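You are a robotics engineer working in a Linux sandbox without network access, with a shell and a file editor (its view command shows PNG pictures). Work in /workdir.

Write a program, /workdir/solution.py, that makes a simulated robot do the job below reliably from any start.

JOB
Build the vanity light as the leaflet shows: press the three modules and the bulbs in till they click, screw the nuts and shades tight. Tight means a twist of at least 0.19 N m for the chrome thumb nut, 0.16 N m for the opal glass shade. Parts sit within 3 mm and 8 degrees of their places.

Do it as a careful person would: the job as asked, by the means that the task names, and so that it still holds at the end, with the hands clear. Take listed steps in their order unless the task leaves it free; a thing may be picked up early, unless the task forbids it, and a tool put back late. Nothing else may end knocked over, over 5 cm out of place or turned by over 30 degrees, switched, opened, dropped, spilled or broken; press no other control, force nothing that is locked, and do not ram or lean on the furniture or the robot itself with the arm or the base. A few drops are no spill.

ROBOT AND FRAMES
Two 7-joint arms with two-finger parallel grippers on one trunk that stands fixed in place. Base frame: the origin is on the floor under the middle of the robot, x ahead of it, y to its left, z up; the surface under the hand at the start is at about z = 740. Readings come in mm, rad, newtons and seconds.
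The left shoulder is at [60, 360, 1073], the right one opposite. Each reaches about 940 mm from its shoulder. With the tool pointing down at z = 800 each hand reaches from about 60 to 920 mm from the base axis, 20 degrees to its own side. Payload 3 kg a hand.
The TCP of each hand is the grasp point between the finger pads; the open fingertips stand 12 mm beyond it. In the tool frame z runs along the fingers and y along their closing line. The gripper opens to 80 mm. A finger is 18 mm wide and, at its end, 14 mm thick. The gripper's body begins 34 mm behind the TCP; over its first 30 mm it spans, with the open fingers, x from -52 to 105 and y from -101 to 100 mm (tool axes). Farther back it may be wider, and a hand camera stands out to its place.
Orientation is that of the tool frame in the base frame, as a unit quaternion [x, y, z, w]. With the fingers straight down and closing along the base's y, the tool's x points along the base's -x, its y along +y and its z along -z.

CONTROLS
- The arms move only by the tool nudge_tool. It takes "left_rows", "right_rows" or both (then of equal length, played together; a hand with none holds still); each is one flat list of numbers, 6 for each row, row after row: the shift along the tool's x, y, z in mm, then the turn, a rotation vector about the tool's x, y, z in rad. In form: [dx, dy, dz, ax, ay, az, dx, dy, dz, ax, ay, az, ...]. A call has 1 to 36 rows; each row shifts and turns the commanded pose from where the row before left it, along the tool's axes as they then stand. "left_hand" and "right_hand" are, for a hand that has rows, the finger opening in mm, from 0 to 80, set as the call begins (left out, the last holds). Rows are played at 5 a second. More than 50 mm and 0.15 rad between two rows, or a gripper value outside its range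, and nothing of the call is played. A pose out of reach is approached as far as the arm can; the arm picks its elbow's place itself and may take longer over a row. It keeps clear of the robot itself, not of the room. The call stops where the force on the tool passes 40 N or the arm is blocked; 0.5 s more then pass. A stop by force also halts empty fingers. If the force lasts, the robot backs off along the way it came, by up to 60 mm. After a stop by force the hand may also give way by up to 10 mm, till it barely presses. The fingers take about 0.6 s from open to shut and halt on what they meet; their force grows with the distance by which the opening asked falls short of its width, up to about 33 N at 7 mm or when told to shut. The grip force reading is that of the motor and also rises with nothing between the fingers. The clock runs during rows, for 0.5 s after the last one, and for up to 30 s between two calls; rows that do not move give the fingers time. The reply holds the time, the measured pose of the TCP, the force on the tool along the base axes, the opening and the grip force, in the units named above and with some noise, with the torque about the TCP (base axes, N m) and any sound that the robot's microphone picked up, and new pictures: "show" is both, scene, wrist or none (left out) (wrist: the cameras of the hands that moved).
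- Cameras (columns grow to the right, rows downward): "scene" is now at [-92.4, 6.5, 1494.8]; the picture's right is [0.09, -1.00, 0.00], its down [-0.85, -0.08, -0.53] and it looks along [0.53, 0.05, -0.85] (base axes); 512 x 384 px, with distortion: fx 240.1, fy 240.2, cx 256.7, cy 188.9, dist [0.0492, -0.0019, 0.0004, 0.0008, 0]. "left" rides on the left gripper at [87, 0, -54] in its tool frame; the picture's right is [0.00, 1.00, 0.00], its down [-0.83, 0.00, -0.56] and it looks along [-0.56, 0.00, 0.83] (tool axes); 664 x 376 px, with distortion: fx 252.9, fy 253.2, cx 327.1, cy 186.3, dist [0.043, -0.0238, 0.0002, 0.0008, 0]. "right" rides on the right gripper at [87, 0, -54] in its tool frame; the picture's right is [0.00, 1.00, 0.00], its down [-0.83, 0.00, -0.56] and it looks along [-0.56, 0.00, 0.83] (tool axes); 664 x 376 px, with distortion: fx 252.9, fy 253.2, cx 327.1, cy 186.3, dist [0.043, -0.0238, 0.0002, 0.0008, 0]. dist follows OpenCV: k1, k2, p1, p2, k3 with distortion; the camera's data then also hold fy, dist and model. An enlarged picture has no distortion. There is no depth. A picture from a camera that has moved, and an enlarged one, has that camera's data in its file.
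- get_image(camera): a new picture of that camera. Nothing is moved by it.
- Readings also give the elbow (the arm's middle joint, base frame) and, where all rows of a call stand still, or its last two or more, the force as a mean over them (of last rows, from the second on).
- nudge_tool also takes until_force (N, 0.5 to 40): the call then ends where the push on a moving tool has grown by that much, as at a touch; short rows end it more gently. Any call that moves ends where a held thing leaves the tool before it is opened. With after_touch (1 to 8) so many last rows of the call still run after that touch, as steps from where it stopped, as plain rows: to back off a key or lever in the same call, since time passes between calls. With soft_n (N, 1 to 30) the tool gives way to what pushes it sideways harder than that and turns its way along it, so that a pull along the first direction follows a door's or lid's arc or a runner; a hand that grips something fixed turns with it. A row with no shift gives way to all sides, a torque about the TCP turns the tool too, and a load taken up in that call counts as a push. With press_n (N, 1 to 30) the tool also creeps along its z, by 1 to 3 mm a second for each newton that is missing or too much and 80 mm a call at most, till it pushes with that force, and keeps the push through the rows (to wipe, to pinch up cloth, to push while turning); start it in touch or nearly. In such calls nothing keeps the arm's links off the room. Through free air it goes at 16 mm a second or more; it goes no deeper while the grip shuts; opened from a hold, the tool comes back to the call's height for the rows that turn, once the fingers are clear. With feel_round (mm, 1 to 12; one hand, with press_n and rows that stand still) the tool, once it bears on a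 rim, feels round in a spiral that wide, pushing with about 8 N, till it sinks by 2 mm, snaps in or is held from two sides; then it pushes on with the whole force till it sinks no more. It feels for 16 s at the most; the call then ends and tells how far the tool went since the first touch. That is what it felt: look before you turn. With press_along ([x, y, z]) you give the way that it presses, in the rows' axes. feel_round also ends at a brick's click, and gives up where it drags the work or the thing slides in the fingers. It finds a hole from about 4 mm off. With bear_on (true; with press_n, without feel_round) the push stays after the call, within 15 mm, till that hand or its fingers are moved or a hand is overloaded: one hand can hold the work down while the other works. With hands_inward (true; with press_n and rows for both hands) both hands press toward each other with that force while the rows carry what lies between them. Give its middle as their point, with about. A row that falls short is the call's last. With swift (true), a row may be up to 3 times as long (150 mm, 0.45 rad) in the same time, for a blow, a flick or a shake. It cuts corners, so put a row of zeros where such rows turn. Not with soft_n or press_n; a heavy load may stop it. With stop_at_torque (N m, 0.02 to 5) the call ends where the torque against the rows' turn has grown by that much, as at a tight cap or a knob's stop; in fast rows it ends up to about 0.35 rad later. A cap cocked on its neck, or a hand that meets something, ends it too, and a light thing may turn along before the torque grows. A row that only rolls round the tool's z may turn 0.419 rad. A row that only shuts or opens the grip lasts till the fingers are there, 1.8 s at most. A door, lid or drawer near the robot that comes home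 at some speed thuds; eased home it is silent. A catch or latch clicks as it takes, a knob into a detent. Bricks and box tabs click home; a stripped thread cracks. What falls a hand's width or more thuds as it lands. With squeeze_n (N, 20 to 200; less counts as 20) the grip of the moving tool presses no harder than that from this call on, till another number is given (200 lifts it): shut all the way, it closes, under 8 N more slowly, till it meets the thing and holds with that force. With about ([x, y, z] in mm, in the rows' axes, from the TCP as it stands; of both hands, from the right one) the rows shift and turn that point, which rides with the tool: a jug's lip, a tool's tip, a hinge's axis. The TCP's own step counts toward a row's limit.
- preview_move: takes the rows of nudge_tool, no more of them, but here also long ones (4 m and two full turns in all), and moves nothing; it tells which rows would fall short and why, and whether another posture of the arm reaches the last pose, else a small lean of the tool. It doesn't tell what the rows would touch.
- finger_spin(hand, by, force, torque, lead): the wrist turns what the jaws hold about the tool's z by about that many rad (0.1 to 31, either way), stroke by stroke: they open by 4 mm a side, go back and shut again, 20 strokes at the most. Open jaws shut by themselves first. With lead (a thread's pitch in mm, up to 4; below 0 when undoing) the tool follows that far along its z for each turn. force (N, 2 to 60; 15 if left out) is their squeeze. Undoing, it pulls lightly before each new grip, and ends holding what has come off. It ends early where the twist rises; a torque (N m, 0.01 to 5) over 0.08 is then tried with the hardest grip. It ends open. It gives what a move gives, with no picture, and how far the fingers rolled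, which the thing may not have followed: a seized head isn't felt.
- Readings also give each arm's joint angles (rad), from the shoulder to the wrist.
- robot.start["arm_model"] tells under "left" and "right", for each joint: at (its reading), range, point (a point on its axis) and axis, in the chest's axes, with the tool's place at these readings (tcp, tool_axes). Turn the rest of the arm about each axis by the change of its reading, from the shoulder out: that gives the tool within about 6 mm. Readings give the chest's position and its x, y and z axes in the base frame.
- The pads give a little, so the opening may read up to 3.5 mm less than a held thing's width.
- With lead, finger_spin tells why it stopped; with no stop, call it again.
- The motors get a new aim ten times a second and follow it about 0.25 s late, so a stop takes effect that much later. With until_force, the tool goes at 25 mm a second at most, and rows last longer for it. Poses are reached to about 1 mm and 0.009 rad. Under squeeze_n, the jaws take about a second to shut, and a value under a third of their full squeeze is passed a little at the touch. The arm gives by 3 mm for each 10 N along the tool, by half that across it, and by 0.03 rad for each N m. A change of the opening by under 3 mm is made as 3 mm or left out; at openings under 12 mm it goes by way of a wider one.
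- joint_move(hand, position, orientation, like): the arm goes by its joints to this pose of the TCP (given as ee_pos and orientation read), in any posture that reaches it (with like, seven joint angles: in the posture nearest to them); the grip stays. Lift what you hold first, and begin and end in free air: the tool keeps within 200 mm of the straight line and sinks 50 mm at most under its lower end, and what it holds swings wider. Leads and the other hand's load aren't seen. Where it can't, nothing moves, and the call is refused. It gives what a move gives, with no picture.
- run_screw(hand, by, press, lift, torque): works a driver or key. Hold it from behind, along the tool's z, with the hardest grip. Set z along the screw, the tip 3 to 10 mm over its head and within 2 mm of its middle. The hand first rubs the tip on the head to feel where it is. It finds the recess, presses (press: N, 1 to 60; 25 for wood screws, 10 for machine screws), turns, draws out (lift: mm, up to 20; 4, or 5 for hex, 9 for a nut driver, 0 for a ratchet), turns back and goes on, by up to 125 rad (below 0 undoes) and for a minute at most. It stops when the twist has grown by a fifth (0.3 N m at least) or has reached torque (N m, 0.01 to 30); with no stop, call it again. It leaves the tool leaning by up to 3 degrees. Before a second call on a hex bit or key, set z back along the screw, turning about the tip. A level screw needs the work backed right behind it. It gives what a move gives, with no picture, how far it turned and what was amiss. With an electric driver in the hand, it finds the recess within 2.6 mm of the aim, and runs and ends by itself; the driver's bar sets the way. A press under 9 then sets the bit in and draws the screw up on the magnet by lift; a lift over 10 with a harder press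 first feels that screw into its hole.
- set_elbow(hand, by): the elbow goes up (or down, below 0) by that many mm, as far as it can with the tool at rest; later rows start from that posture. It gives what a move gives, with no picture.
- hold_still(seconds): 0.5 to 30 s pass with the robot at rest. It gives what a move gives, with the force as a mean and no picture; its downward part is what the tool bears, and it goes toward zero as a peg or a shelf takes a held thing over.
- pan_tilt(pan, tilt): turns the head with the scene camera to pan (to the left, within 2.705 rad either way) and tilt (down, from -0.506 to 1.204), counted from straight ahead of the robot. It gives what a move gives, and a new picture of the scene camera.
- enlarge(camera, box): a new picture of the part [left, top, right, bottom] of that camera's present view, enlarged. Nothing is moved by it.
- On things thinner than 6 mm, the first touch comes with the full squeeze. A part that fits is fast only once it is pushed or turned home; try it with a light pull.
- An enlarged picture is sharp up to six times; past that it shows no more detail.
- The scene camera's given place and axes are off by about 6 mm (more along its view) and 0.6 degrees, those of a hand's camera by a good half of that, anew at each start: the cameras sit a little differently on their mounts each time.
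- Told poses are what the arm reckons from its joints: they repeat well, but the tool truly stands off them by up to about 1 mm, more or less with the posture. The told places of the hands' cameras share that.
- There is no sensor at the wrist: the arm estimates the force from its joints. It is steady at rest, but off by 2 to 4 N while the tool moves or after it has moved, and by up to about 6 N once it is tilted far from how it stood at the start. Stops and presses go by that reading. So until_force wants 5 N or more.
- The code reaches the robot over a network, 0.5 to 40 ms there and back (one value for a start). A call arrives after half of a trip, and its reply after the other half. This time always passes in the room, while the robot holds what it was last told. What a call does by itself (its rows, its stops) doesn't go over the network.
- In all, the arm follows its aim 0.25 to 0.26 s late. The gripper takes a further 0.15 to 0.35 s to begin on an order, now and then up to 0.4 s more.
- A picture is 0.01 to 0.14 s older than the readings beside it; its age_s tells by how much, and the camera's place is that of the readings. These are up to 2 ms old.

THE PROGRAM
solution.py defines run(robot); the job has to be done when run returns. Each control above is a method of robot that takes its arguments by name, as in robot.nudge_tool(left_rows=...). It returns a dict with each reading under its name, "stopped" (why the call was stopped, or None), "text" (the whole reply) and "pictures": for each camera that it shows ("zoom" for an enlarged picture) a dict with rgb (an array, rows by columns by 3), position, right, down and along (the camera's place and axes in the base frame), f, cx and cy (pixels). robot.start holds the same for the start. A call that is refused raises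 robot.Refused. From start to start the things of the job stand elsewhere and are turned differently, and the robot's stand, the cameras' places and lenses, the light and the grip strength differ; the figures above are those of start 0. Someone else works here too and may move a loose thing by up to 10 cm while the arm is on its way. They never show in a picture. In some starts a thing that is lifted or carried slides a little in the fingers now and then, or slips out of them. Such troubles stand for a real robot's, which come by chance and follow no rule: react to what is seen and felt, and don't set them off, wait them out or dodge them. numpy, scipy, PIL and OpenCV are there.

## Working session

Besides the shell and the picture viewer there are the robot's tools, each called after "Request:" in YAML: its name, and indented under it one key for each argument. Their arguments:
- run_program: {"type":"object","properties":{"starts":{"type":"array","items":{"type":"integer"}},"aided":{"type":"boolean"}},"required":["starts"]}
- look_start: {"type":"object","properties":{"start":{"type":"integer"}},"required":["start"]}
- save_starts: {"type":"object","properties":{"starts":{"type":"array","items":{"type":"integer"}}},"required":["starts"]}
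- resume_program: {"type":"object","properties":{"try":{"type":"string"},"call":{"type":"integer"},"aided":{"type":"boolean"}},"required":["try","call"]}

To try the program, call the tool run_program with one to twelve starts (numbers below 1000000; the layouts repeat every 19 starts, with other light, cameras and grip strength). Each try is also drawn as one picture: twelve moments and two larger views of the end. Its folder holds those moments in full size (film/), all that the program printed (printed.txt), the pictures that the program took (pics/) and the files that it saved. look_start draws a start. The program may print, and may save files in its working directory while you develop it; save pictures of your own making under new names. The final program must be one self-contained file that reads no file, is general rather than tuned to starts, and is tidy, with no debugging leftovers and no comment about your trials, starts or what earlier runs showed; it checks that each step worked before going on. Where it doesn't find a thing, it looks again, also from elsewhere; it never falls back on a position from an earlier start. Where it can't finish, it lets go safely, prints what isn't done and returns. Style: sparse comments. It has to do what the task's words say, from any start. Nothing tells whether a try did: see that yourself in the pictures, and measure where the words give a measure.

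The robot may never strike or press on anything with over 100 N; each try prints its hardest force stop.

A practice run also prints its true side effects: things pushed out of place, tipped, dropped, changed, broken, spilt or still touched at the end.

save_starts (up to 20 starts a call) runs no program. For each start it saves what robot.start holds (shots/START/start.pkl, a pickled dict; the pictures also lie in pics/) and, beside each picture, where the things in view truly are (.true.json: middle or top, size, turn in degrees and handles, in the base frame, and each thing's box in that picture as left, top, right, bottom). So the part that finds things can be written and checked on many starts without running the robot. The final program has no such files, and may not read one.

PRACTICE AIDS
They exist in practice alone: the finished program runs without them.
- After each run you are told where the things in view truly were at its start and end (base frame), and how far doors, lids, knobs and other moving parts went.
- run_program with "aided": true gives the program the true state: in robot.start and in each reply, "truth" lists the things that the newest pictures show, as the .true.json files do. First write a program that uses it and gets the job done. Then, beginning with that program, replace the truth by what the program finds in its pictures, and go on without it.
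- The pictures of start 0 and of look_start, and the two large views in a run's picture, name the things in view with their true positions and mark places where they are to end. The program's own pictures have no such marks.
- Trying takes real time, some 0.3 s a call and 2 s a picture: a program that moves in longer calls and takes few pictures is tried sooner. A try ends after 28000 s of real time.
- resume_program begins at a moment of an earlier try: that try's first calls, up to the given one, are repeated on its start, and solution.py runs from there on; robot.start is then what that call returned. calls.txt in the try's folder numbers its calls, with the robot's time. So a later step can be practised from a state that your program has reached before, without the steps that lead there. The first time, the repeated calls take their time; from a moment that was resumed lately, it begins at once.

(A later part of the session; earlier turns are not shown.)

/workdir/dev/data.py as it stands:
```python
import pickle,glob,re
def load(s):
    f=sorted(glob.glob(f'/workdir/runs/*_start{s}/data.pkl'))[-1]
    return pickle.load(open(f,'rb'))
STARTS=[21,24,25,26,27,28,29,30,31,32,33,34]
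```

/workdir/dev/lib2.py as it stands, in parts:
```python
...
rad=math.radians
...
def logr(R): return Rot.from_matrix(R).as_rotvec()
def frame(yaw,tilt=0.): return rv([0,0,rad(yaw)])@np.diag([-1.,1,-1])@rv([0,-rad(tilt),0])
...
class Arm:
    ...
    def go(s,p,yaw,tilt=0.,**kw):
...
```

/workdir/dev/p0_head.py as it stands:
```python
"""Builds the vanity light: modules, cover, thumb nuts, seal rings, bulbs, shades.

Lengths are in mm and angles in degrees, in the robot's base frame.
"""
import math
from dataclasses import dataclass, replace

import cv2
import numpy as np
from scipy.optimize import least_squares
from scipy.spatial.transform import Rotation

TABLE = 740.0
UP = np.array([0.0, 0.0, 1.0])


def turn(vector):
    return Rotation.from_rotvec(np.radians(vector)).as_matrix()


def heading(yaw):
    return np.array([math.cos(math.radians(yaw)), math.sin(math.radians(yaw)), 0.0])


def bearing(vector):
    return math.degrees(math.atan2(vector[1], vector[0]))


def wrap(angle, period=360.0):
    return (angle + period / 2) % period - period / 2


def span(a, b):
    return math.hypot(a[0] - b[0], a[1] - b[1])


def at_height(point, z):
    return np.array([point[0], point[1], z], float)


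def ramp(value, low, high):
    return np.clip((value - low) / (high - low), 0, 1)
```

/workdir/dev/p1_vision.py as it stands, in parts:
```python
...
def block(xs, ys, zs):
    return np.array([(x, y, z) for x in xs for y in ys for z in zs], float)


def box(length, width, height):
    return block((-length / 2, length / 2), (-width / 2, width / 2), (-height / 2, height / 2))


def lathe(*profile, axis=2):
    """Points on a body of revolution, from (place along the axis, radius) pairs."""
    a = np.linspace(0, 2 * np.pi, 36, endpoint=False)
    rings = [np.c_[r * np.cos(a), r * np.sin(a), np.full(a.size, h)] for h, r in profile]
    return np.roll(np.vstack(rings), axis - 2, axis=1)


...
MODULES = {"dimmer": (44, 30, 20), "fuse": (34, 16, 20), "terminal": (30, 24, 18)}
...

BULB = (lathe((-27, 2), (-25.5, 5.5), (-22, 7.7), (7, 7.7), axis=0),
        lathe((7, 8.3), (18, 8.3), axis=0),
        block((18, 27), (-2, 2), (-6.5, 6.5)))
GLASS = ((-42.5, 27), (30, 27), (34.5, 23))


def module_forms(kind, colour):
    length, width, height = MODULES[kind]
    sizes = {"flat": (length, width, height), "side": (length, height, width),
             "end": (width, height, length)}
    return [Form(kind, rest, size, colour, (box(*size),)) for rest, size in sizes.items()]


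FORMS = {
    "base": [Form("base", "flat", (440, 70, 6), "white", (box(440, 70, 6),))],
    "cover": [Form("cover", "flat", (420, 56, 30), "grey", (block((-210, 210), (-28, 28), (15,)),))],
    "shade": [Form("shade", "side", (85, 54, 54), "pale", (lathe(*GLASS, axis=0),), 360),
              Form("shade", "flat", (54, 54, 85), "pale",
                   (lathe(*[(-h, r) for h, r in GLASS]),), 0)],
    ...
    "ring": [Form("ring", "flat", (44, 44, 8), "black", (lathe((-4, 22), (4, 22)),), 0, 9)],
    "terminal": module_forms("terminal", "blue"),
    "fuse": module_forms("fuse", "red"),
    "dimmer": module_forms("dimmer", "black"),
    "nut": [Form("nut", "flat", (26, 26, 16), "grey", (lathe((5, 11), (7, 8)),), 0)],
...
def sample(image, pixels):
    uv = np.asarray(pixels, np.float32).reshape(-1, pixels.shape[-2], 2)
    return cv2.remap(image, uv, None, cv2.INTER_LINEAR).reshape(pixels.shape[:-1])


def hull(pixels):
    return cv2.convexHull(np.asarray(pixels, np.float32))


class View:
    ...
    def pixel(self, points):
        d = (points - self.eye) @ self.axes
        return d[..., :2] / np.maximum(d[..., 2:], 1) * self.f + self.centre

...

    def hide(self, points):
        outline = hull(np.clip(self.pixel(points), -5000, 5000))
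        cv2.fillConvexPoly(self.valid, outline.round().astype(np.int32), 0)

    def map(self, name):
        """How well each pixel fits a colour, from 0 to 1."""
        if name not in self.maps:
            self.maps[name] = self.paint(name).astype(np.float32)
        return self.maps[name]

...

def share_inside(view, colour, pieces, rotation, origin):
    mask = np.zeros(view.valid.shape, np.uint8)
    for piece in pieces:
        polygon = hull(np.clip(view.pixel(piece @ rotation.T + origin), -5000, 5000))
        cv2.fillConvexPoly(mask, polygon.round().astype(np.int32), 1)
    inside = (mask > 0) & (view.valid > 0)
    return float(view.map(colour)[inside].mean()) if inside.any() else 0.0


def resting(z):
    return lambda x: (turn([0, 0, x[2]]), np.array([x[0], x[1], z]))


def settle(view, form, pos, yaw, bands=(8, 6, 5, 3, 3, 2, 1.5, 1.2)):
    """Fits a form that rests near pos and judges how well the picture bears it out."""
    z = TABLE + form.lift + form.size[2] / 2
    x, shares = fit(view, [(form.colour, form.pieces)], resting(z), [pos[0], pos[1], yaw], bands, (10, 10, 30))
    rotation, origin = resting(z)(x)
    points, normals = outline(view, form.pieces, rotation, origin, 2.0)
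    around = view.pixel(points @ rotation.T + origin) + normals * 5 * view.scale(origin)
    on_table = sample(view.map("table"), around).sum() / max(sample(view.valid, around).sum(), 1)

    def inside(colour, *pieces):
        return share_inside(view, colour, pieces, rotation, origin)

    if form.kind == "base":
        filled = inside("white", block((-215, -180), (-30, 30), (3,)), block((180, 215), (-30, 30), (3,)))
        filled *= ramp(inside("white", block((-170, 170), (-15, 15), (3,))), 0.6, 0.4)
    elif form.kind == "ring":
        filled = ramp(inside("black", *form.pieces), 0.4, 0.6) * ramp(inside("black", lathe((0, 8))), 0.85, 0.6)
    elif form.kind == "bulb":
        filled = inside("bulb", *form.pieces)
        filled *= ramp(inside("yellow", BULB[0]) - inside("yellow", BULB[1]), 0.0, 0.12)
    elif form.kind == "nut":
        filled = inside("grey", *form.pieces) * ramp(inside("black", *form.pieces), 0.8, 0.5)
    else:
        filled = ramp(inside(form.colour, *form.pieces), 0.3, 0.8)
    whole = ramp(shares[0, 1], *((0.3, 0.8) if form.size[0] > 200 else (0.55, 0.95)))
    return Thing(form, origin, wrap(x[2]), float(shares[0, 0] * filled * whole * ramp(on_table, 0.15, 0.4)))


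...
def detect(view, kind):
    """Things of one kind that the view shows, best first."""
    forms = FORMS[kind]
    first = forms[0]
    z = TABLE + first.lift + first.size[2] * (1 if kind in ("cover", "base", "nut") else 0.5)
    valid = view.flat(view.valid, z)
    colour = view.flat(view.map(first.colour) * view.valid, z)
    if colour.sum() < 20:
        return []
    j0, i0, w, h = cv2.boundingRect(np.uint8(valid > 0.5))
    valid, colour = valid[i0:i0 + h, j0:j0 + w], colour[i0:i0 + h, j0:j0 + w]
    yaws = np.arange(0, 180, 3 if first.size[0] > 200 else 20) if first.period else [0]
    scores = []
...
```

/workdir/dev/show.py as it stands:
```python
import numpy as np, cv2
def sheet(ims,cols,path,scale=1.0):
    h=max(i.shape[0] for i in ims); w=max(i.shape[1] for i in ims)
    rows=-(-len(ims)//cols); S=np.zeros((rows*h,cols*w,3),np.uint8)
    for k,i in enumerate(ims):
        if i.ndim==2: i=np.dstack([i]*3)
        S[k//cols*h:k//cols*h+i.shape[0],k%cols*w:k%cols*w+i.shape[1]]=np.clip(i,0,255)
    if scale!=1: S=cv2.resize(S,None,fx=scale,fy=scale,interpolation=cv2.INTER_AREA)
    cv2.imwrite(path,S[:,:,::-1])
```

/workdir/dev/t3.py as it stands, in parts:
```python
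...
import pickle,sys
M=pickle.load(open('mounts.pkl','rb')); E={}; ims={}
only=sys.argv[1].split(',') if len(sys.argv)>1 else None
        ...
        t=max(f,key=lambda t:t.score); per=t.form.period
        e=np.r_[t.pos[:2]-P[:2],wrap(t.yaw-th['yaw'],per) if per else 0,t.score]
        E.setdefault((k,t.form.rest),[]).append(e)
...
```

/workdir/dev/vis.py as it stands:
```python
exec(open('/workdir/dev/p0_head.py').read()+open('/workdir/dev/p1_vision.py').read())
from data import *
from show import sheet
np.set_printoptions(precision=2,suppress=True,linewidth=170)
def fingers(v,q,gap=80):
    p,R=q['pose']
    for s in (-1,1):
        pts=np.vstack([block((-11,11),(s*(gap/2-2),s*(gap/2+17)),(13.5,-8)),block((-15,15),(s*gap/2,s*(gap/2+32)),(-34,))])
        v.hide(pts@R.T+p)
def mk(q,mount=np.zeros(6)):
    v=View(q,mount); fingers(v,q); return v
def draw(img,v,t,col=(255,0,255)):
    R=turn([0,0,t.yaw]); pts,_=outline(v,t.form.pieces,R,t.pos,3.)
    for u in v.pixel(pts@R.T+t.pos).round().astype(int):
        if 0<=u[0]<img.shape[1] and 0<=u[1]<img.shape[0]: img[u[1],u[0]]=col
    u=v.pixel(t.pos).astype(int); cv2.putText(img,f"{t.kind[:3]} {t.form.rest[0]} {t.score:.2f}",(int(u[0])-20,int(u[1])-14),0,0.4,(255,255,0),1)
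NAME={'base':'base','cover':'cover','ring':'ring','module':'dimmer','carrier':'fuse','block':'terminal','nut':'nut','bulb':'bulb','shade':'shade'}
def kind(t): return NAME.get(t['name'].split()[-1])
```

View /tmp/a.png

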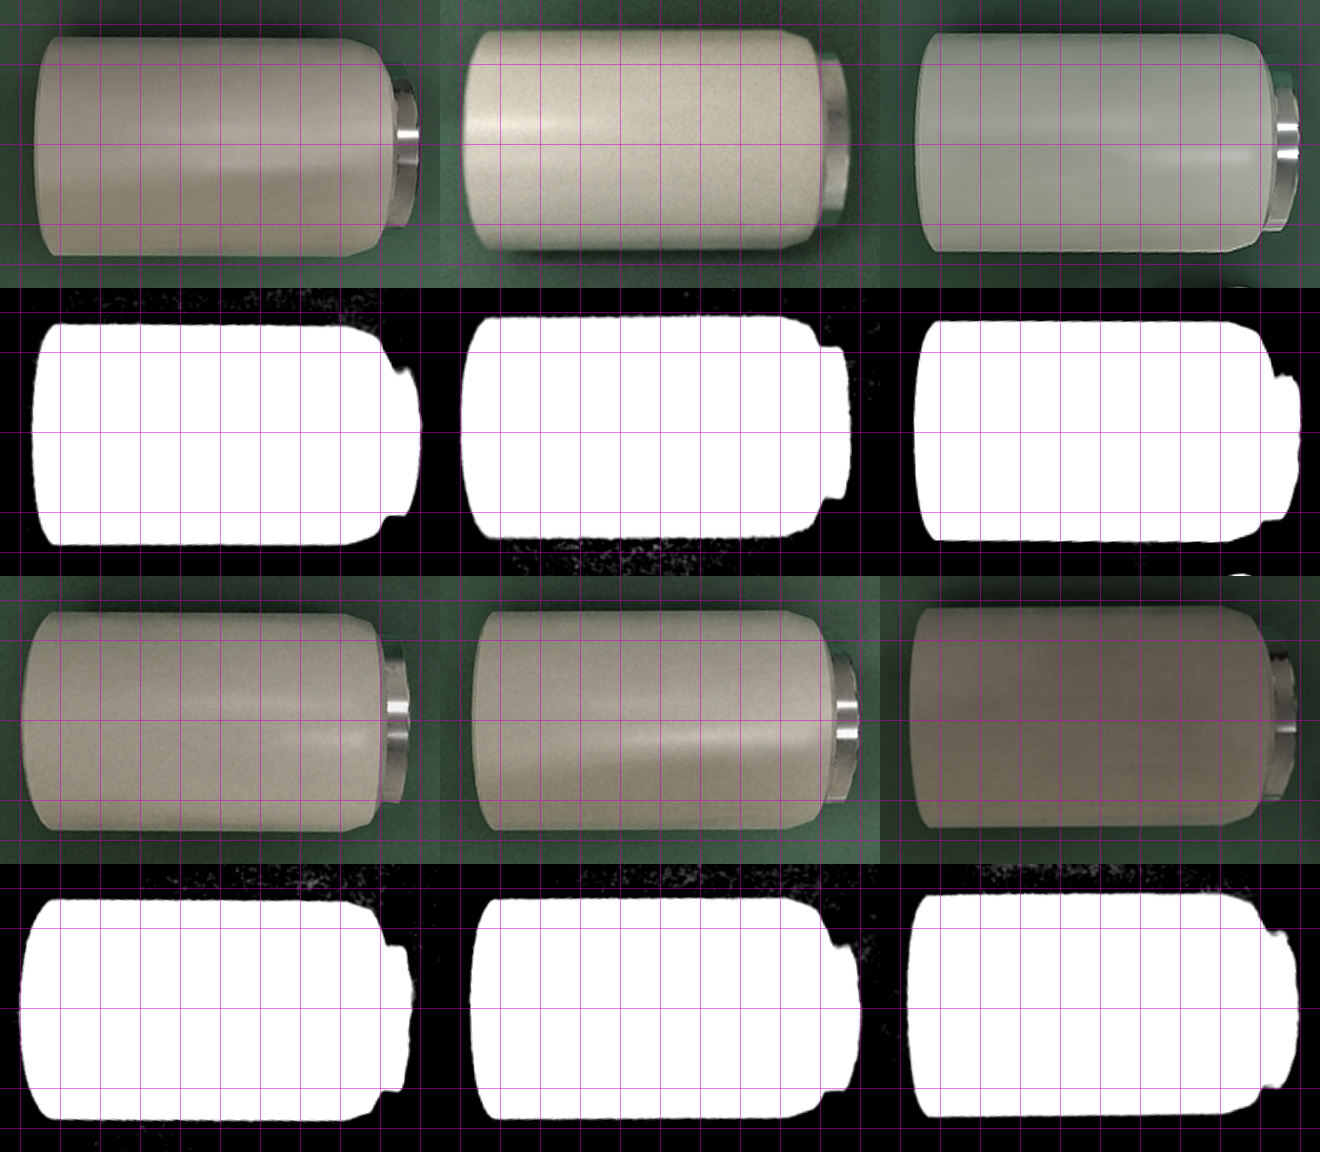

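```bash
cd /workdir/dev; python3 - <<'E'
s=open('p1_vision.py').read()
s=s.replace("GLASS = ((-42.5, 27), (30, 27), (34.5, 23))","GLASS = ((-42.5, 27), (31, 27), (37.5, 24.3))\nCOLLAR = ((37, 19.5), (42.5, 19.5))")
s=s.replace('(lathe(*GLASS, axis=0),), 360)','(lathe(*GLASS, axis=0), lathe(*COLLAR, axis=0)), 360)')
s=s.replace('''def module_forms(kind, colour):''','''def lid(length, width, height):
    return box(length, width, height)[1::2]


def module_forms(kind, colour, shape):''')
s=s.replace("colour, (box(*size),)) for rest","colour, (shape(*size),)) for rest")
s=s.replace('(block((-210, 210), (-28, 28), (15,)),)','(lid(420, 56, 30),)')
s=s.replace('module_forms("terminal", "blue")','module_forms("terminal", "blue", box)').replace('module_forms("fuse", "red")','module_forms("fuse", "red", box)').replace('module_forms("dimmer", "black")','module_forms("dimmer", "grey", lid)')
s=s.replace('''    elif form.kind == "nut":''','''    elif form.kind == "dimmer":
        filled = inside("grey", *form.pieces) * ramp(inside("black", *form.pieces), 0.25, 0.55)
    elif form.kind == "nut":''')
s=s.replace('''kind in ("cover", "base", "nut") else''','''kind in ("cover", "base", "nut", "dimmer") else''')
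open('p1_vision.py','w').write(s)
s=open('t3.py').read()
s=s.replace("wrap(t.yaw-th['yaw'],per)","wrap(t.yaw-th['yaw']-(180 if k=='bulb' else 0),per)")
open('t3.py','w').write(s)
E
python3 t3.py bulb,shade,dimmer
```

```text
('bulb', 'side') 35 mean [0.11 0.07 7.31 0.62] std [ 0.54  0.71 44.59  0.11] max [  1.52   1.59 155.9 ] minscore 0.37
('dimmer', 'flat') 12 mean [-0.27  0.03 -0.1   0.92] std [0.48 0.74 0.4  0.02] max [1.38 1.49 0.8 ] minscore 0.87
('shade', 'side') 33 mean [  0.52  -0.3  -16.26   0.75] std [ 2.82  0.94 51.66  0.11] max [  9.07   3.29 179.75] minscore 0.46
('shade', 'flat') 1 mean [ 0.89 -0.91  0.    0.5 ] std [0. 0. 0. 0.] max [0.89 0.91 0.  ] minscore 0.5
```

View /tmp/a.png

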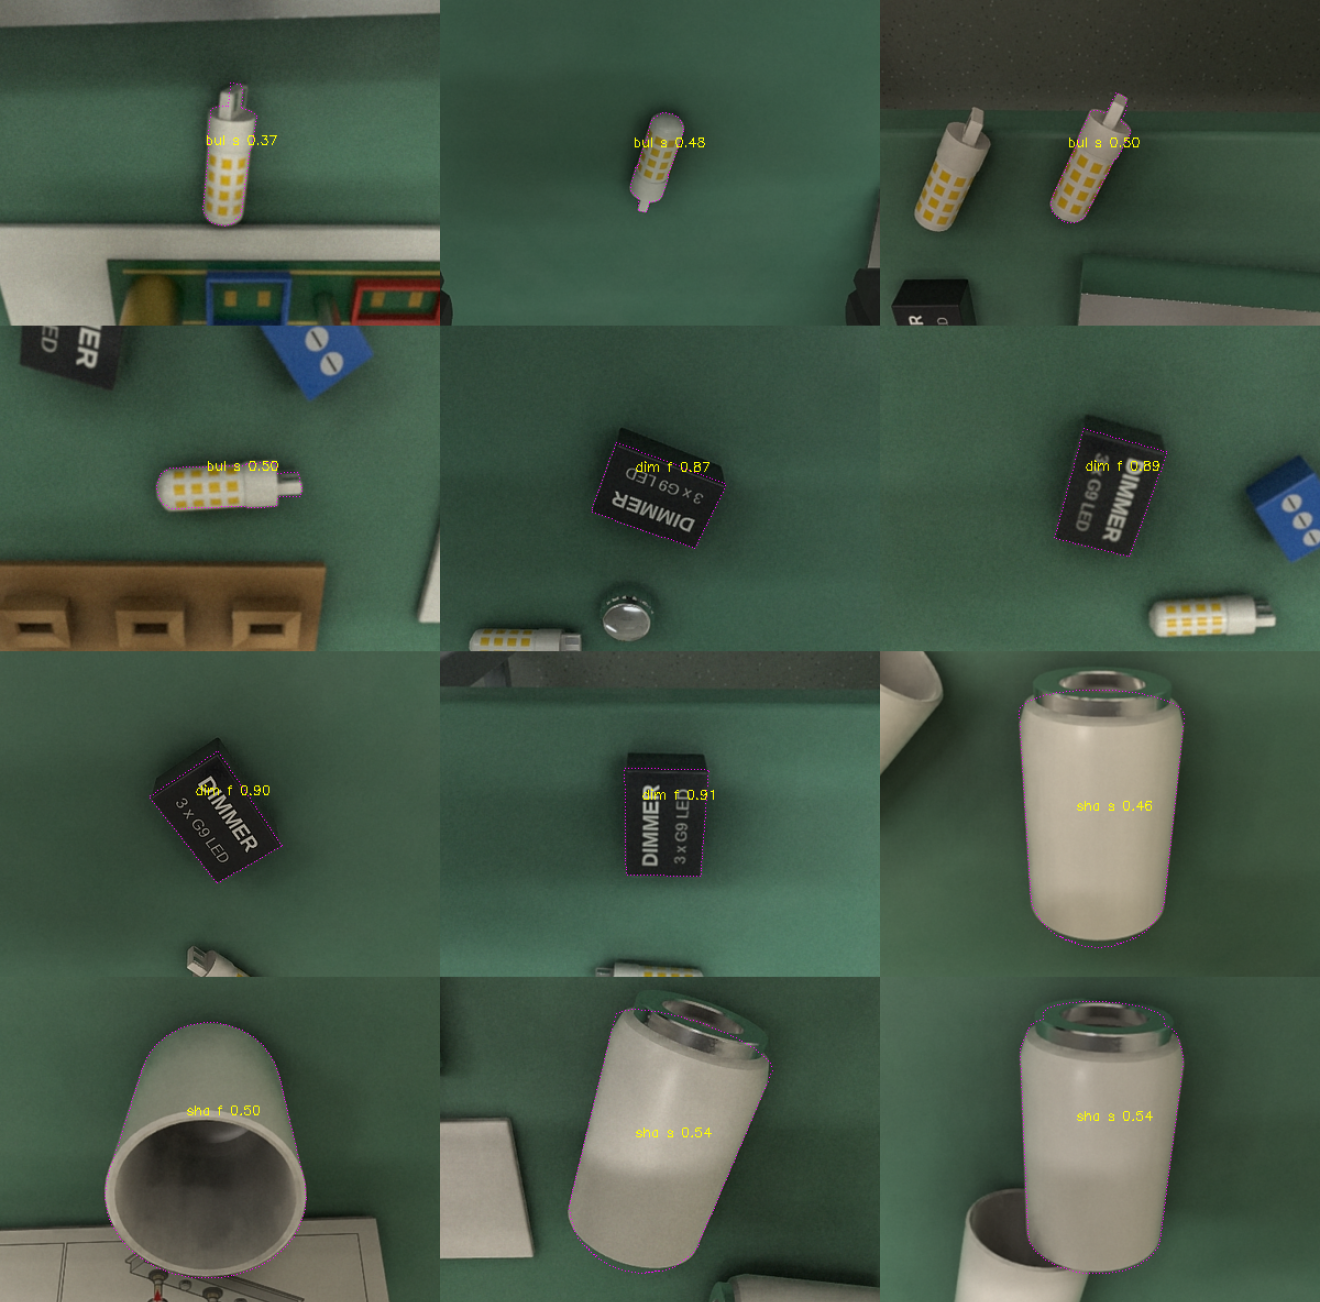

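```bash
cd /workdir/dev; cat > t4.py <<'E'
from vis import *
import pickle,sys
M=pickle.load(open('mounts.pkl','rb')); out=[]
for s in STARTS:
    D=load(s)
    for q in D['close']:
        th=q['thing']; k=kind(th); P=np.array(th['centre'],float)
        if 'fine' not in q or span(q['pose'][0],P)>8: continue
        v=mk(q,M[s,q['hand']][:6])
        t=max([settle(v,FORMS['bulb'][0],P,th['yaw']+e) for e in range(0,360,45)],key=lambda t:t.score)
        e=wrap(t.yaw-th['yaw']-180)
        if abs(e)>3: print(s,P,th['yaw'],th['tilt'],round(t.yaw),round(t.score,2))
        if abs(wrap(t.yaw-90,180))>8 or P[2]>749: continue
        P=t.pos
        a=heading(t.yaw); n=v.eye-P; n-=a*(n@a); n/=np.linalg.norm(n); b=np.cross(n,a)
        U,V=np.meshgrid(np.arange(-32,32,1/10),np.arange(-12,12,1/10))
        uv=v.pixel(P+U[...,None]*a+V[...,None]*b).astype(np.float32)
        im=cv2.remap(q['rgb'],uv,None,cv2.INTER_CUBIC); m=np.dstack([cv2.remap(v.map('bulb'),uv,None,1)*255]*3).astype(np.uint8)
        for I in (im,m):
            for x in range(-30,31,5): I[:,int((x+32)*10)]=I[:,int((x+32)*10)]//2+np.uint8([100,0,100])
            for y in (-8,0,8): I[int((y+12)*10)]=I[int((y+12)*10)]//2+np.uint8([100,0,100])
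        out+=[im,m]
sheet(out[:6],2,'/tmp/a.png')
E
python3 t4.py
```

```text
21 [ 444. -180.  748.] 54.0 91 151 0.78
21 [ 439. -125.  748.] -107.0 91 155 0.77
24 [ 532. -414.  748.] 0.0 91 90 0.79
25 [ 458. -163.  748.] -92.0 91 175 0.72
26 [ 463. -275.  751.] -151.0 82 160 0.66
33 [ 595. -230.  750.] 18.0 96 180 0.81
34 [ 640. -354.  751.] 52.0 81 30 0.64
```

View /tmp/a.png

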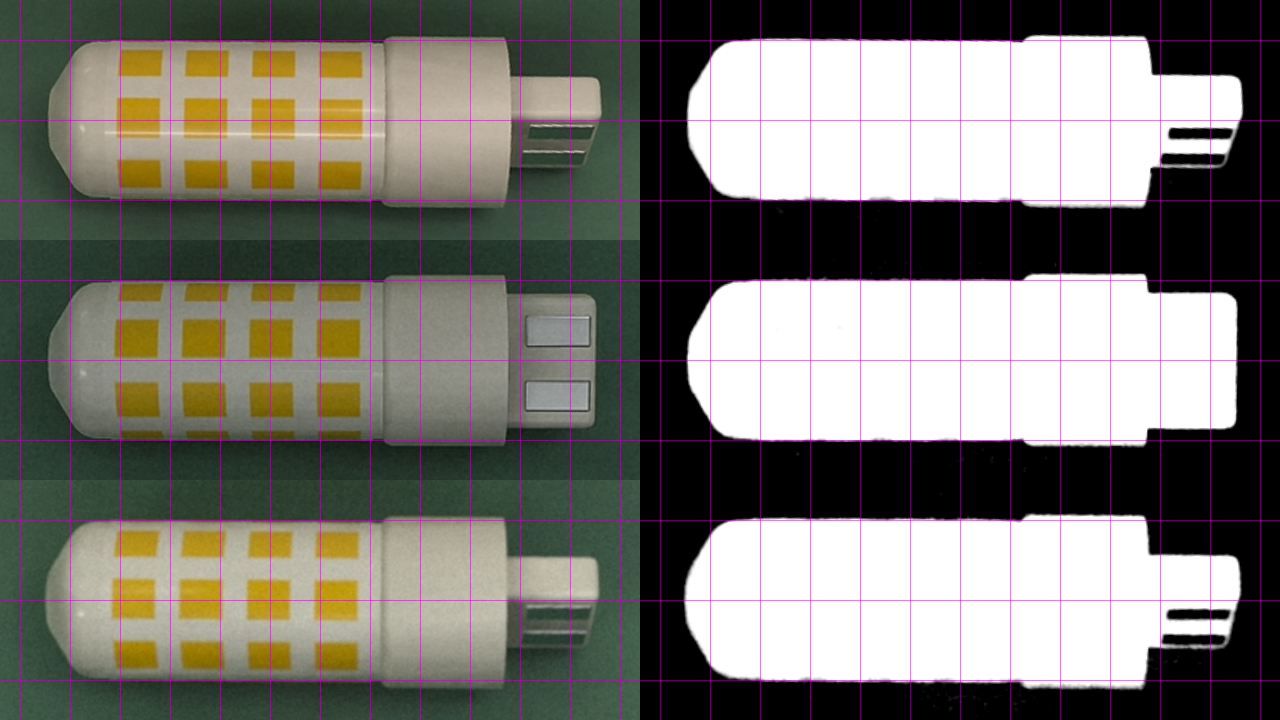

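```bash
cd /workdir/dev; python3 - <<'E'
s=open('p1_vision.py').read()
a=s.index("BULB = ("); b=s.index("GLASS =")
s=s[:a]+'''BULB = (lathe((-27.2, 2.5), (-24.3, 6.9), (-22, 7.85), (7, 7.85), axis=0),
        lathe((6.6, 8.45), (18.3, 8.45), axis=0),
        block((18, 27.2), (-2.3, 2.3), (-6.6, 6.6)))
'''+s[b:]
s=s.replace('''    elif form.kind == "dimmer":''','''    elif form.kind == "shade" and form.rest == "side":
        glass = form.pieces[0] * (0.96, 0.9, 0.9)
        blotches = share_inside(view, "table", [glass], rotation, origin, [form.pieces[1] * (1, 1.15, 1.15)])
        filled = inside("pale", glass) * (0.5 + 0.5 * ramp(blotches, 0.03, 0.005))
    elif form.kind == "dimmer":''')
a=s.index("def share_inside"); b=s.index("def resting")
s=s[:a]+'''def share_inside(view, colour, pieces, rotation, origin, but=()):
    mask = np.zeros(view.valid.shape, np.uint8)
    for group, value in ((pieces, 1), (but, 0)):
        for piece in group:
            view.fill(mask, piece @ rotation.T + origin, value)
    inside = (mask > 0) & (view.valid > 0)
    return float(view.map(colour)[inside].mean()) if inside.any() else 0.0


'''+s[b:]
a=s.index("    def hide(self"); b=s.index("    def map(self")
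s=s[:a]+'''    def fill(self, image, points, value):
        polygon = hull(np.clip(self.pixel(points), -5000, 5000))
        cv2.fillConvexPoly(image, polygon.round().astype(np.int32), value)

    def hide(self, points):
        self.fill(self.valid, points, 0)

'''+s[b:]
open('p1_vision.py','w').write(s)
E
python3 t3.py bulb,shade
cat > e10.py <<'E'
def run(robot):
    L=Arm(robot,"left"); A=Arm(robot,"right")
    A.go([330,-480,1050],0); L.go([450,360,950],0)
    def preview(a,ways):
        rows=[]; q,Q,y0,t0=a.p,a.R,a.yaw,a.tilt
        for p,y,t in ways:
            n=max(1,math.ceil(max(abs(y-y0),abs(t-t0))/45)); p0=q
            for k in np.linspace(0,1,n+1)[1:]:
                b=p0+k*(np.array(p)-p0); B=frame(y0+k*(y-y0),t0+k*(t-t0)); rows+=list(np.r_[Q.T@(b-q),logr(Q.T@B)]); q,Q=b,B
            y0,t0=y,t
        r=robot.preview_move(**{a.h+"_rows":[float(x) for x in rows]})
        if "every row is in reach" in r["text"]: return "  ok"
        import re
        m=re.search(r"joint (\d)",r["text"])
        return "  j"+m.group(1) if m else " str" if "stretch" in r["text"] else "body" if "body" in r["text"] else "   ?"
    print("   "+" ".join("%4d"%y for y in range(-210,121,30)))
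    for tilt,z in ((-70,804),(-45,760),(28,757),(0,754)):
        print("tilt",tilt)
        for rr in (260,340,440,540,640,720):
            az=-15; P=np.array([60+rr*math.cos(rad(az)),360+rr*math.sin(rad(az)),z])
            print(rr," ".join(preview(L,[(P+[0,0,80],y+az,tilt),(P,y+az,tilt)]) for y in range(-210,121,30)))
    print(robot.preview_move(left_rows=[0,0,0,0,0,2.9])["text"])
E
cat lib2.py e10.py > ../solution.py
```

```text
('bulb', 'side') 35 mean [0.24 0.06 7.46 0.8 ] std [ 0.6   0.71 44.65  0.1 ] max [  2.32   1.62 156.74] minscore 0.54
('shade', 'side') 33 mean [  0.52  -0.3  -16.26   0.75] std [ 2.82  0.94 51.66  0.11] max [  9.07   3.29 179.75] minscore 0.46
('shade', 'flat') 1 mean [ 0.89 -0.91  0.    0.5 ] std [0. 0. 0. 0.] max [0.89 0.91 0.  ] minscore 0.5
```

Request:
run_program:
  starts: [0]

```text
start 0: the program ran to its end; ended at 6 s after 291 calls; force stops 0; side effects: none; picture: runs/015_start0/film.png
truly, at the start (base frame, mm): lamp base middle [560.0, 26.0, 768.0], turned -91.0 degrees; chrome cover middle [426.0, 91.0, 755.0], turned -91.0 degrees; black seal ring middle [641.0, 132.0, 753.0], turned -91.0 degrees; black seal ring middle [640.0, 58.0, 753.0], turned -91.0 degrees; black seal ring middle [638.0, -16.0, 753.0], turned -91.0 degrees; black dimmer module middle [442.0, -165.0, 750.0], turned -95.0 degrees; red fuse carrier middle [394.0, -324.0, 748.0], turned -104.0 degrees; blue terminal block middle [538.0, -276.0, 749.0], turned 62.0 degrees; chrome thumb nut middle [347.0, -54.0, 748.0], turned 173.0 degrees; chrome thumb nut middle [720.0, 184.0, 748.0], turned 110.0 degrees; capsule bulb middle [466.0, -254.0, 748.0], turned -89.0 degrees; capsule bulb middle [670.0, -326.0, 748.0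], turned 73.0 degrees; capsule bulb middle [665.0, -155.0, 748.0], turned -144.0 degrees; opal glass shade middle [719.0, 265.0, 767.0], turned 107.0 degrees; opal glass shade middle [521.0, 462.0, 767.0], turned 107.0 degrees; opal glass shade middle [531.0, 311.0, 767.0], turned -83.0 degrees
truly, at the end (base frame, mm): lamp base middle [560.0, 26.0, 768.0], turned -91.0 degrees; chrome cover middle [426.0, 91.0, 755.0], turned -91.0 degrees; black seal ring middle [641.0, 132.0, 753.0], turned -91.0 degrees; black seal ring middle [640.0, 58.0, 753.0], turned -91.0 degrees; black seal ring middle [638.0, -16.0, 753.0], turned -91.0 degrees; black dimmer module middle [442.0, -165.0, 750.0], turned -95.0 degrees; red fuse carrier middle [394.0, -324.0, 748.0], turned -104.0 degrees; blue terminal block middle [538.0, -276.0, 749.0], turned 62.0 degrees; chrome thumb nut middle [347.0, -54.0, 748.0], turned 173.0 degrees; chrome thumb nut middle [720.0, 184.0, 748.0], turned 110.0 degrees; capsule bulb middle [466.0, -254.0, 748.0], turned -89.0 degrees; capsule bulb middle [670.0, -326.0, 748.0], turned 73.0 degrees; capsule bulb middle [665.0, -155.0, 748.0], turned -144.0 degrees; opal glass shade middle [719.0, 265.0, 767.0], turned 107.0 degrees; opal glass shade middle [521.0, 462.0, 767.0], turned 107.0 degrees; opal glass shade middle [531.0, 311.0, 767.0], turned -83.0 degrees
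   -210 -180 -150 -120  -90  -60  -30    0   30   60   90  120
tilt -70
260   j4   j4   j4   ok   ok   ok   ok   ok   ok   ok   ok   ok
340   j4 body   ok   ok   ok   ok   ok   ok   ok   ok   ok   ok
440   j5   j5   ok   ok   ok   ok   ok   ok   ok   ok   ok   ok
540   j2   j5   ok   ok   ok   ok   ok   ok   ok   ok   ok   ok
640   ok   j5   ok   ok   ok   ok  str  str  str   ok   ok   ok
720   ok   j5   ok   ok   ok  str  str  str  str  str   ok   ok
tilt -45
260 body   j4   j4   j4   ok   ok   ok   ok   ok   ok   ok   j4
340 body   j5   ok   ok   ok   ok   ok   ok   ok   ok   ok   ok
440   ok   ok   ok   ok   ok   ok   ok   ok   ok   ok   ok   ok
540   ok   ok   ok   ok   ok   ok   ok   ok   ok   ok   ok   ok
640   ok   ok   ok   ok   ok   ok   ok  str   ok   ok   ok   ok
720   ok   ok   ok   ok   ok  str  str  str  str  str   ok   ok
tilt 28
260   ok   ok   ok   ok   ok   j4   j4 body   j4   j4   ok   ok
340   ok   ok   ok   ok   ok   ok   ok   ok   ok   ok   ok   ok
440   ok   ok   ok   ok   ok   ok   ok   ok   ok   ok   ok   ok
540   ok   ok   ok   ok   ok   ok   ok   ok   ok   ok   ok   ok
640   ok   ok   ok   ok   ok   ok   ok   ok   ok   ok   ok   ok
720  str  str  str   ok   ok   ok   ok   ok   ok   ok   ok   ok
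tilt 0
260 body   j4   ok   ok   ok   ok   ok   ok   ok   ok   ok   ok
340   ok   ok   ok   ok   ok   ok   ok   ok   ok   ok   ok   ok
440   ok   ok   ok   ok   ok   ok   ok   ok   ok   ok   ok   ok
540   ok   ok   ok   ok   ok   ok   ok   ok   ok   ok   ok   ok
640   ok   ok   ok   ok   ok   ok   ok   ok   ok   ok   ok   ok
720   ok   ok   ok   ok   ok   ok   ok   ok   ok   ok   ok   ok
every row is in reach
```

```bash
cd /workdir; cat runs/015_start0/printed.txt | head -12; cat dev/lib2.py dev/c1.py > solution.py
```

```text
   -210 -180 -150 -120  -90  -60  -30    0   30   60   90  120
tilt -70
260   j4   j4   j4   ok   ok   ok   ok   ok   ok   ok   ok   ok
340   j4 body   ok   ok   ok   ok   ok   ok   ok   ok   ok   ok
440   j5   j5   ok   ok   ok   ok   ok   ok   ok   ok   ok   ok
540   j2   j5   ok   ok   ok   ok   ok   ok   ok   ok   ok   ok
640   ok   j5   ok   ok   ok   ok  str  str  str   ok   ok   ok
720   ok   j5   ok   ok   ok  str  str  str  str  str   ok   ok
tilt -45
260 body   j4   j4   j4   ok   ok   ok   ok   ok   ok   ok   j4
340 body   j5   ok   ok   ok   ok   ok   ok   ok   ok   ok   ok
440   ok   ok   ok   ok   ok   ok   ok   ok   ok   ok   ok   ok
```

```bash
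cd /workdir/runs; cat 0{07,09,10,11,12}_start0/printed.txt | grep -oE "(stopped|ended)[^{]*|\{.*\}|^ +\[.*" | sed -E 's/[0-9.-]+/N/g' | cut -c1-330 | sort | uniq -c | sort -rn | head -24; head -c 1500 012_start0/calls.txt | tail -c 600
```

```text
     17 {'fingers rolled': N, 'strokes': N}
      9 {'stops so far': 'N, the hardest at N N'}
      9      ['stops so far: N, the hardest at N N', 'fingers rolled: N', 'strokes: N']
      7 stopped in row N (right hand): the force on the tool changed by as muc 
      6      ['stops so far: N, the hardest at N N', 'fingers rolled: N', 'strokes: N', 'stopped: the twist at the wrist rose to the torque asked for']
      3 stopped in row N (right hand): the force on the tool passed its limit  
      2 {'the left tool went since the first touch': [N, N, N]}
      2 {'stopped in row N (right hand)': "the force on the tool changed by as much as was asked; the commanded pose now lies on the row's line, as far along as the tool got"}
      2 {'heard': 'snap'}
      2 stopped in row N (right hand): the force on the tool changed by as much as was asked; the commanded pose now lies on the row's line, as far along as the tool got 
      2 stopped in row N (left hand): the force on the tool changed by as muc 
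      1 {'the right tool went since the first touch': [N, N, N]}
      1 {'stops so far': 'N, the hardest at N N', 'stopped in row N (right hand)': 'the force on the tool passed its limit at N N (the readings are from after the stop); the commanded pose is now the measured one'}
      1 {'right hand out of reach, approached as far as the arm can': 'row N (row N: the arm would meet the other arm; short by N mm and N rad)', 'stops so far': 'N, the hardest at N N'}
      1 {'right hand out of reach, approached as far as the arm can': 'row N (row N: joint N at its end (N is at the shoulder); short by N mm and N rad)'}
      1 {'name': 'red fuse carrier', 'centre': [N, N, N], 'size': [N, N, N], 'yaw': N, 'tilt': N, 'foot_top_z': [N, N]}
      1 {'left hand out of reach, approached as far as the arm can': 'row N (row N: the arm would meet the other arm; short by N mm and N rad)', 'stops so far': 'N, the hardest at N N'}
      1 {'left hand out of reach, approached as far as the arm can': 'row N (row N: joint N at its end (N is at the shoulder); short by N mm and N rad)'}
      1 {'heard': 'thud', 'stops so far': 'N, the hardest at N N'}
      1 stopped in row N (right hand): the force on the tool passed its limit at N N (the readings are from after the stop); the commanded pose is now the measured one 
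      1 stopped in row N (right hand): the force on the tool changed by as mu 
      1 stopped in row N (right hand): it sank and bears again, or is held fro 
      1 stopped in row N (left hand): the force on the tool changed by as much 
      1 stopped in row N (left hand): it sank and bears again, or is held from 
0 s nudge_tool
46 77.6 s nudge_tool
47 80.6 s nudge_tool
48 82.9 s nudge_tool
49 84.5 s nudge_tool
50 85.6 s nudge_tool
51 86.7 s nudge_tool
52 87.8 s nudge_tool
53 88.9 s nudge_tool
54 90.7 s nudge_tool
55 92.2 s nudge_tool
56 92.2 s enlarge
57 94.1 s nudge_tool
58 96.2 s nudge_tool
59 98.1 s nudge_tool
60 100.4 s nudge_tool
61 100.4 s enlarge
62 103.1 s nudge_tool
63 104.8 s nudge_tool
64 104.8 s enlarge
65 108.4 s nudge_tool
66 108.4 s enlarge
67 109.7 s nudge_tool
68 110.4 s nudge_tool
69 112.1 s nudge_tool
70 113.8 s nudge_tool
71 113.8 s enlarge
72 116.9 s nudge_tool
73 118.8 s nudge_too
```

```bash
cd /workdir/dev; cat > t5.py <<'E'
from vis import *
import pickle
M=pickle.load(open('mounts.pkl','rb'))
def print_on(view, centre, across, up):
    u, v = np.meshgrid(np.linspace(-0.8, 0.8, 60), np.linspace(-0.6, 0.6, 24))
    uv = view.pixel(centre + u[..., None] * across + v[..., None] * up)
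    light = sample(view.light, uv)
    return np.percentile(light, 95) - np.percentile(light, 35), sample(view.valid,uv).mean()
for s in STARTS:
    D=load(s); o=[]
    for q in D['close']:
        th=q['thing']; k=kind(th); P=np.array(th['centre'],float)
        if k not in MODULES or span(q['pose'][0],P)>50: continue
        v=mk(q,M[s,q['hand']][:6]); f=[t for t in detect(v,k) if span(t.pos,P)<25]
        if not f: o.append('miss'); continue
        t=f[0]; L,W,H=t.form.size
        if 'side' in q:
            n=heading(t.yaw+90); n*=np.sign(n@(v.eye-t.pos))
            o.append(f"side{q['side']} {t.form.rest} {t.score:.2f}: {print_on(v,t.pos+n*W/2,heading(t.yaw)*L/2,UP*H/2)[0]:.2f}")
        else: o.append(f"{k} top {print_on(v,t.pos+UP*H/2,heading(t.yaw)*L/2,heading(t.yaw+90)*W/2)[0]:.2f}")
    print(s,' | '.join(sorted(o)))
E
python3 t5.py
```

```text
21 dimmer top 1.43 | fuse top 0.24 | side0 side 0.90: 1.14 | side1 side 0.92: 0.07 | terminal top 0.64
24 dimmer top 1.41 | fuse top 0.11 | side0 side 0.49: 0.60 | side1 side 0.98: 0.10 | terminal top 0.74
25 dimmer top 1.33 | fuse top 0.08 | side0 side 0.46: 0.92 | side1 side 0.98: 0.11 | terminal top 0.69
26 dimmer top 1.43 | fuse top 0.08 | side0 side 0.81: 1.04 | side1 flat 0.82: 0.70 | terminal top 0.73
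27 dimmer top 1.52 | fuse top 0.26 | side0 flat 0.86: 0.95 | side1 side 0.91: 0.06 | terminal top 0.78
28 dimmer top 1.32 | fuse top 0.21 | side0 flat 0.79: 0.93 | side1 side 0.93: 0.05 | terminal top 0.74
29 dimmer top 1.43 | fuse top 0.03 | side0 side 0.96: 1.12 | side1 flat 0.78: 0.53 | terminal top 0.73
30 dimmer top 1.47 | fuse top 0.04 | side0 side 0.86: 1.11 | side1 side 0.37: 1.00 | terminal top 0.62
31 dimmer top 1.33 | fuse top 0.09 | side0 flat 0.72: 1.01 | side1 side 0.98: 0.08 | terminal top 0.70
32 dimmer top 1.50 | fuse top 0.04 | side0 side 0.57: 1.09 | side1 side 0.97: 0.10 | terminal top 0.72
33 dimmer top 1.41 | fuse top 0.07 | side0 side 0.37: 0.57 | side1 side 0.96: 0.11 | terminal top 0.74
34 dimmer top 1.39 | fuse top 0.07 | side0 side 0.94: 1.07 | side1 side 0.93: 0.12 | terminal top 0.70
```

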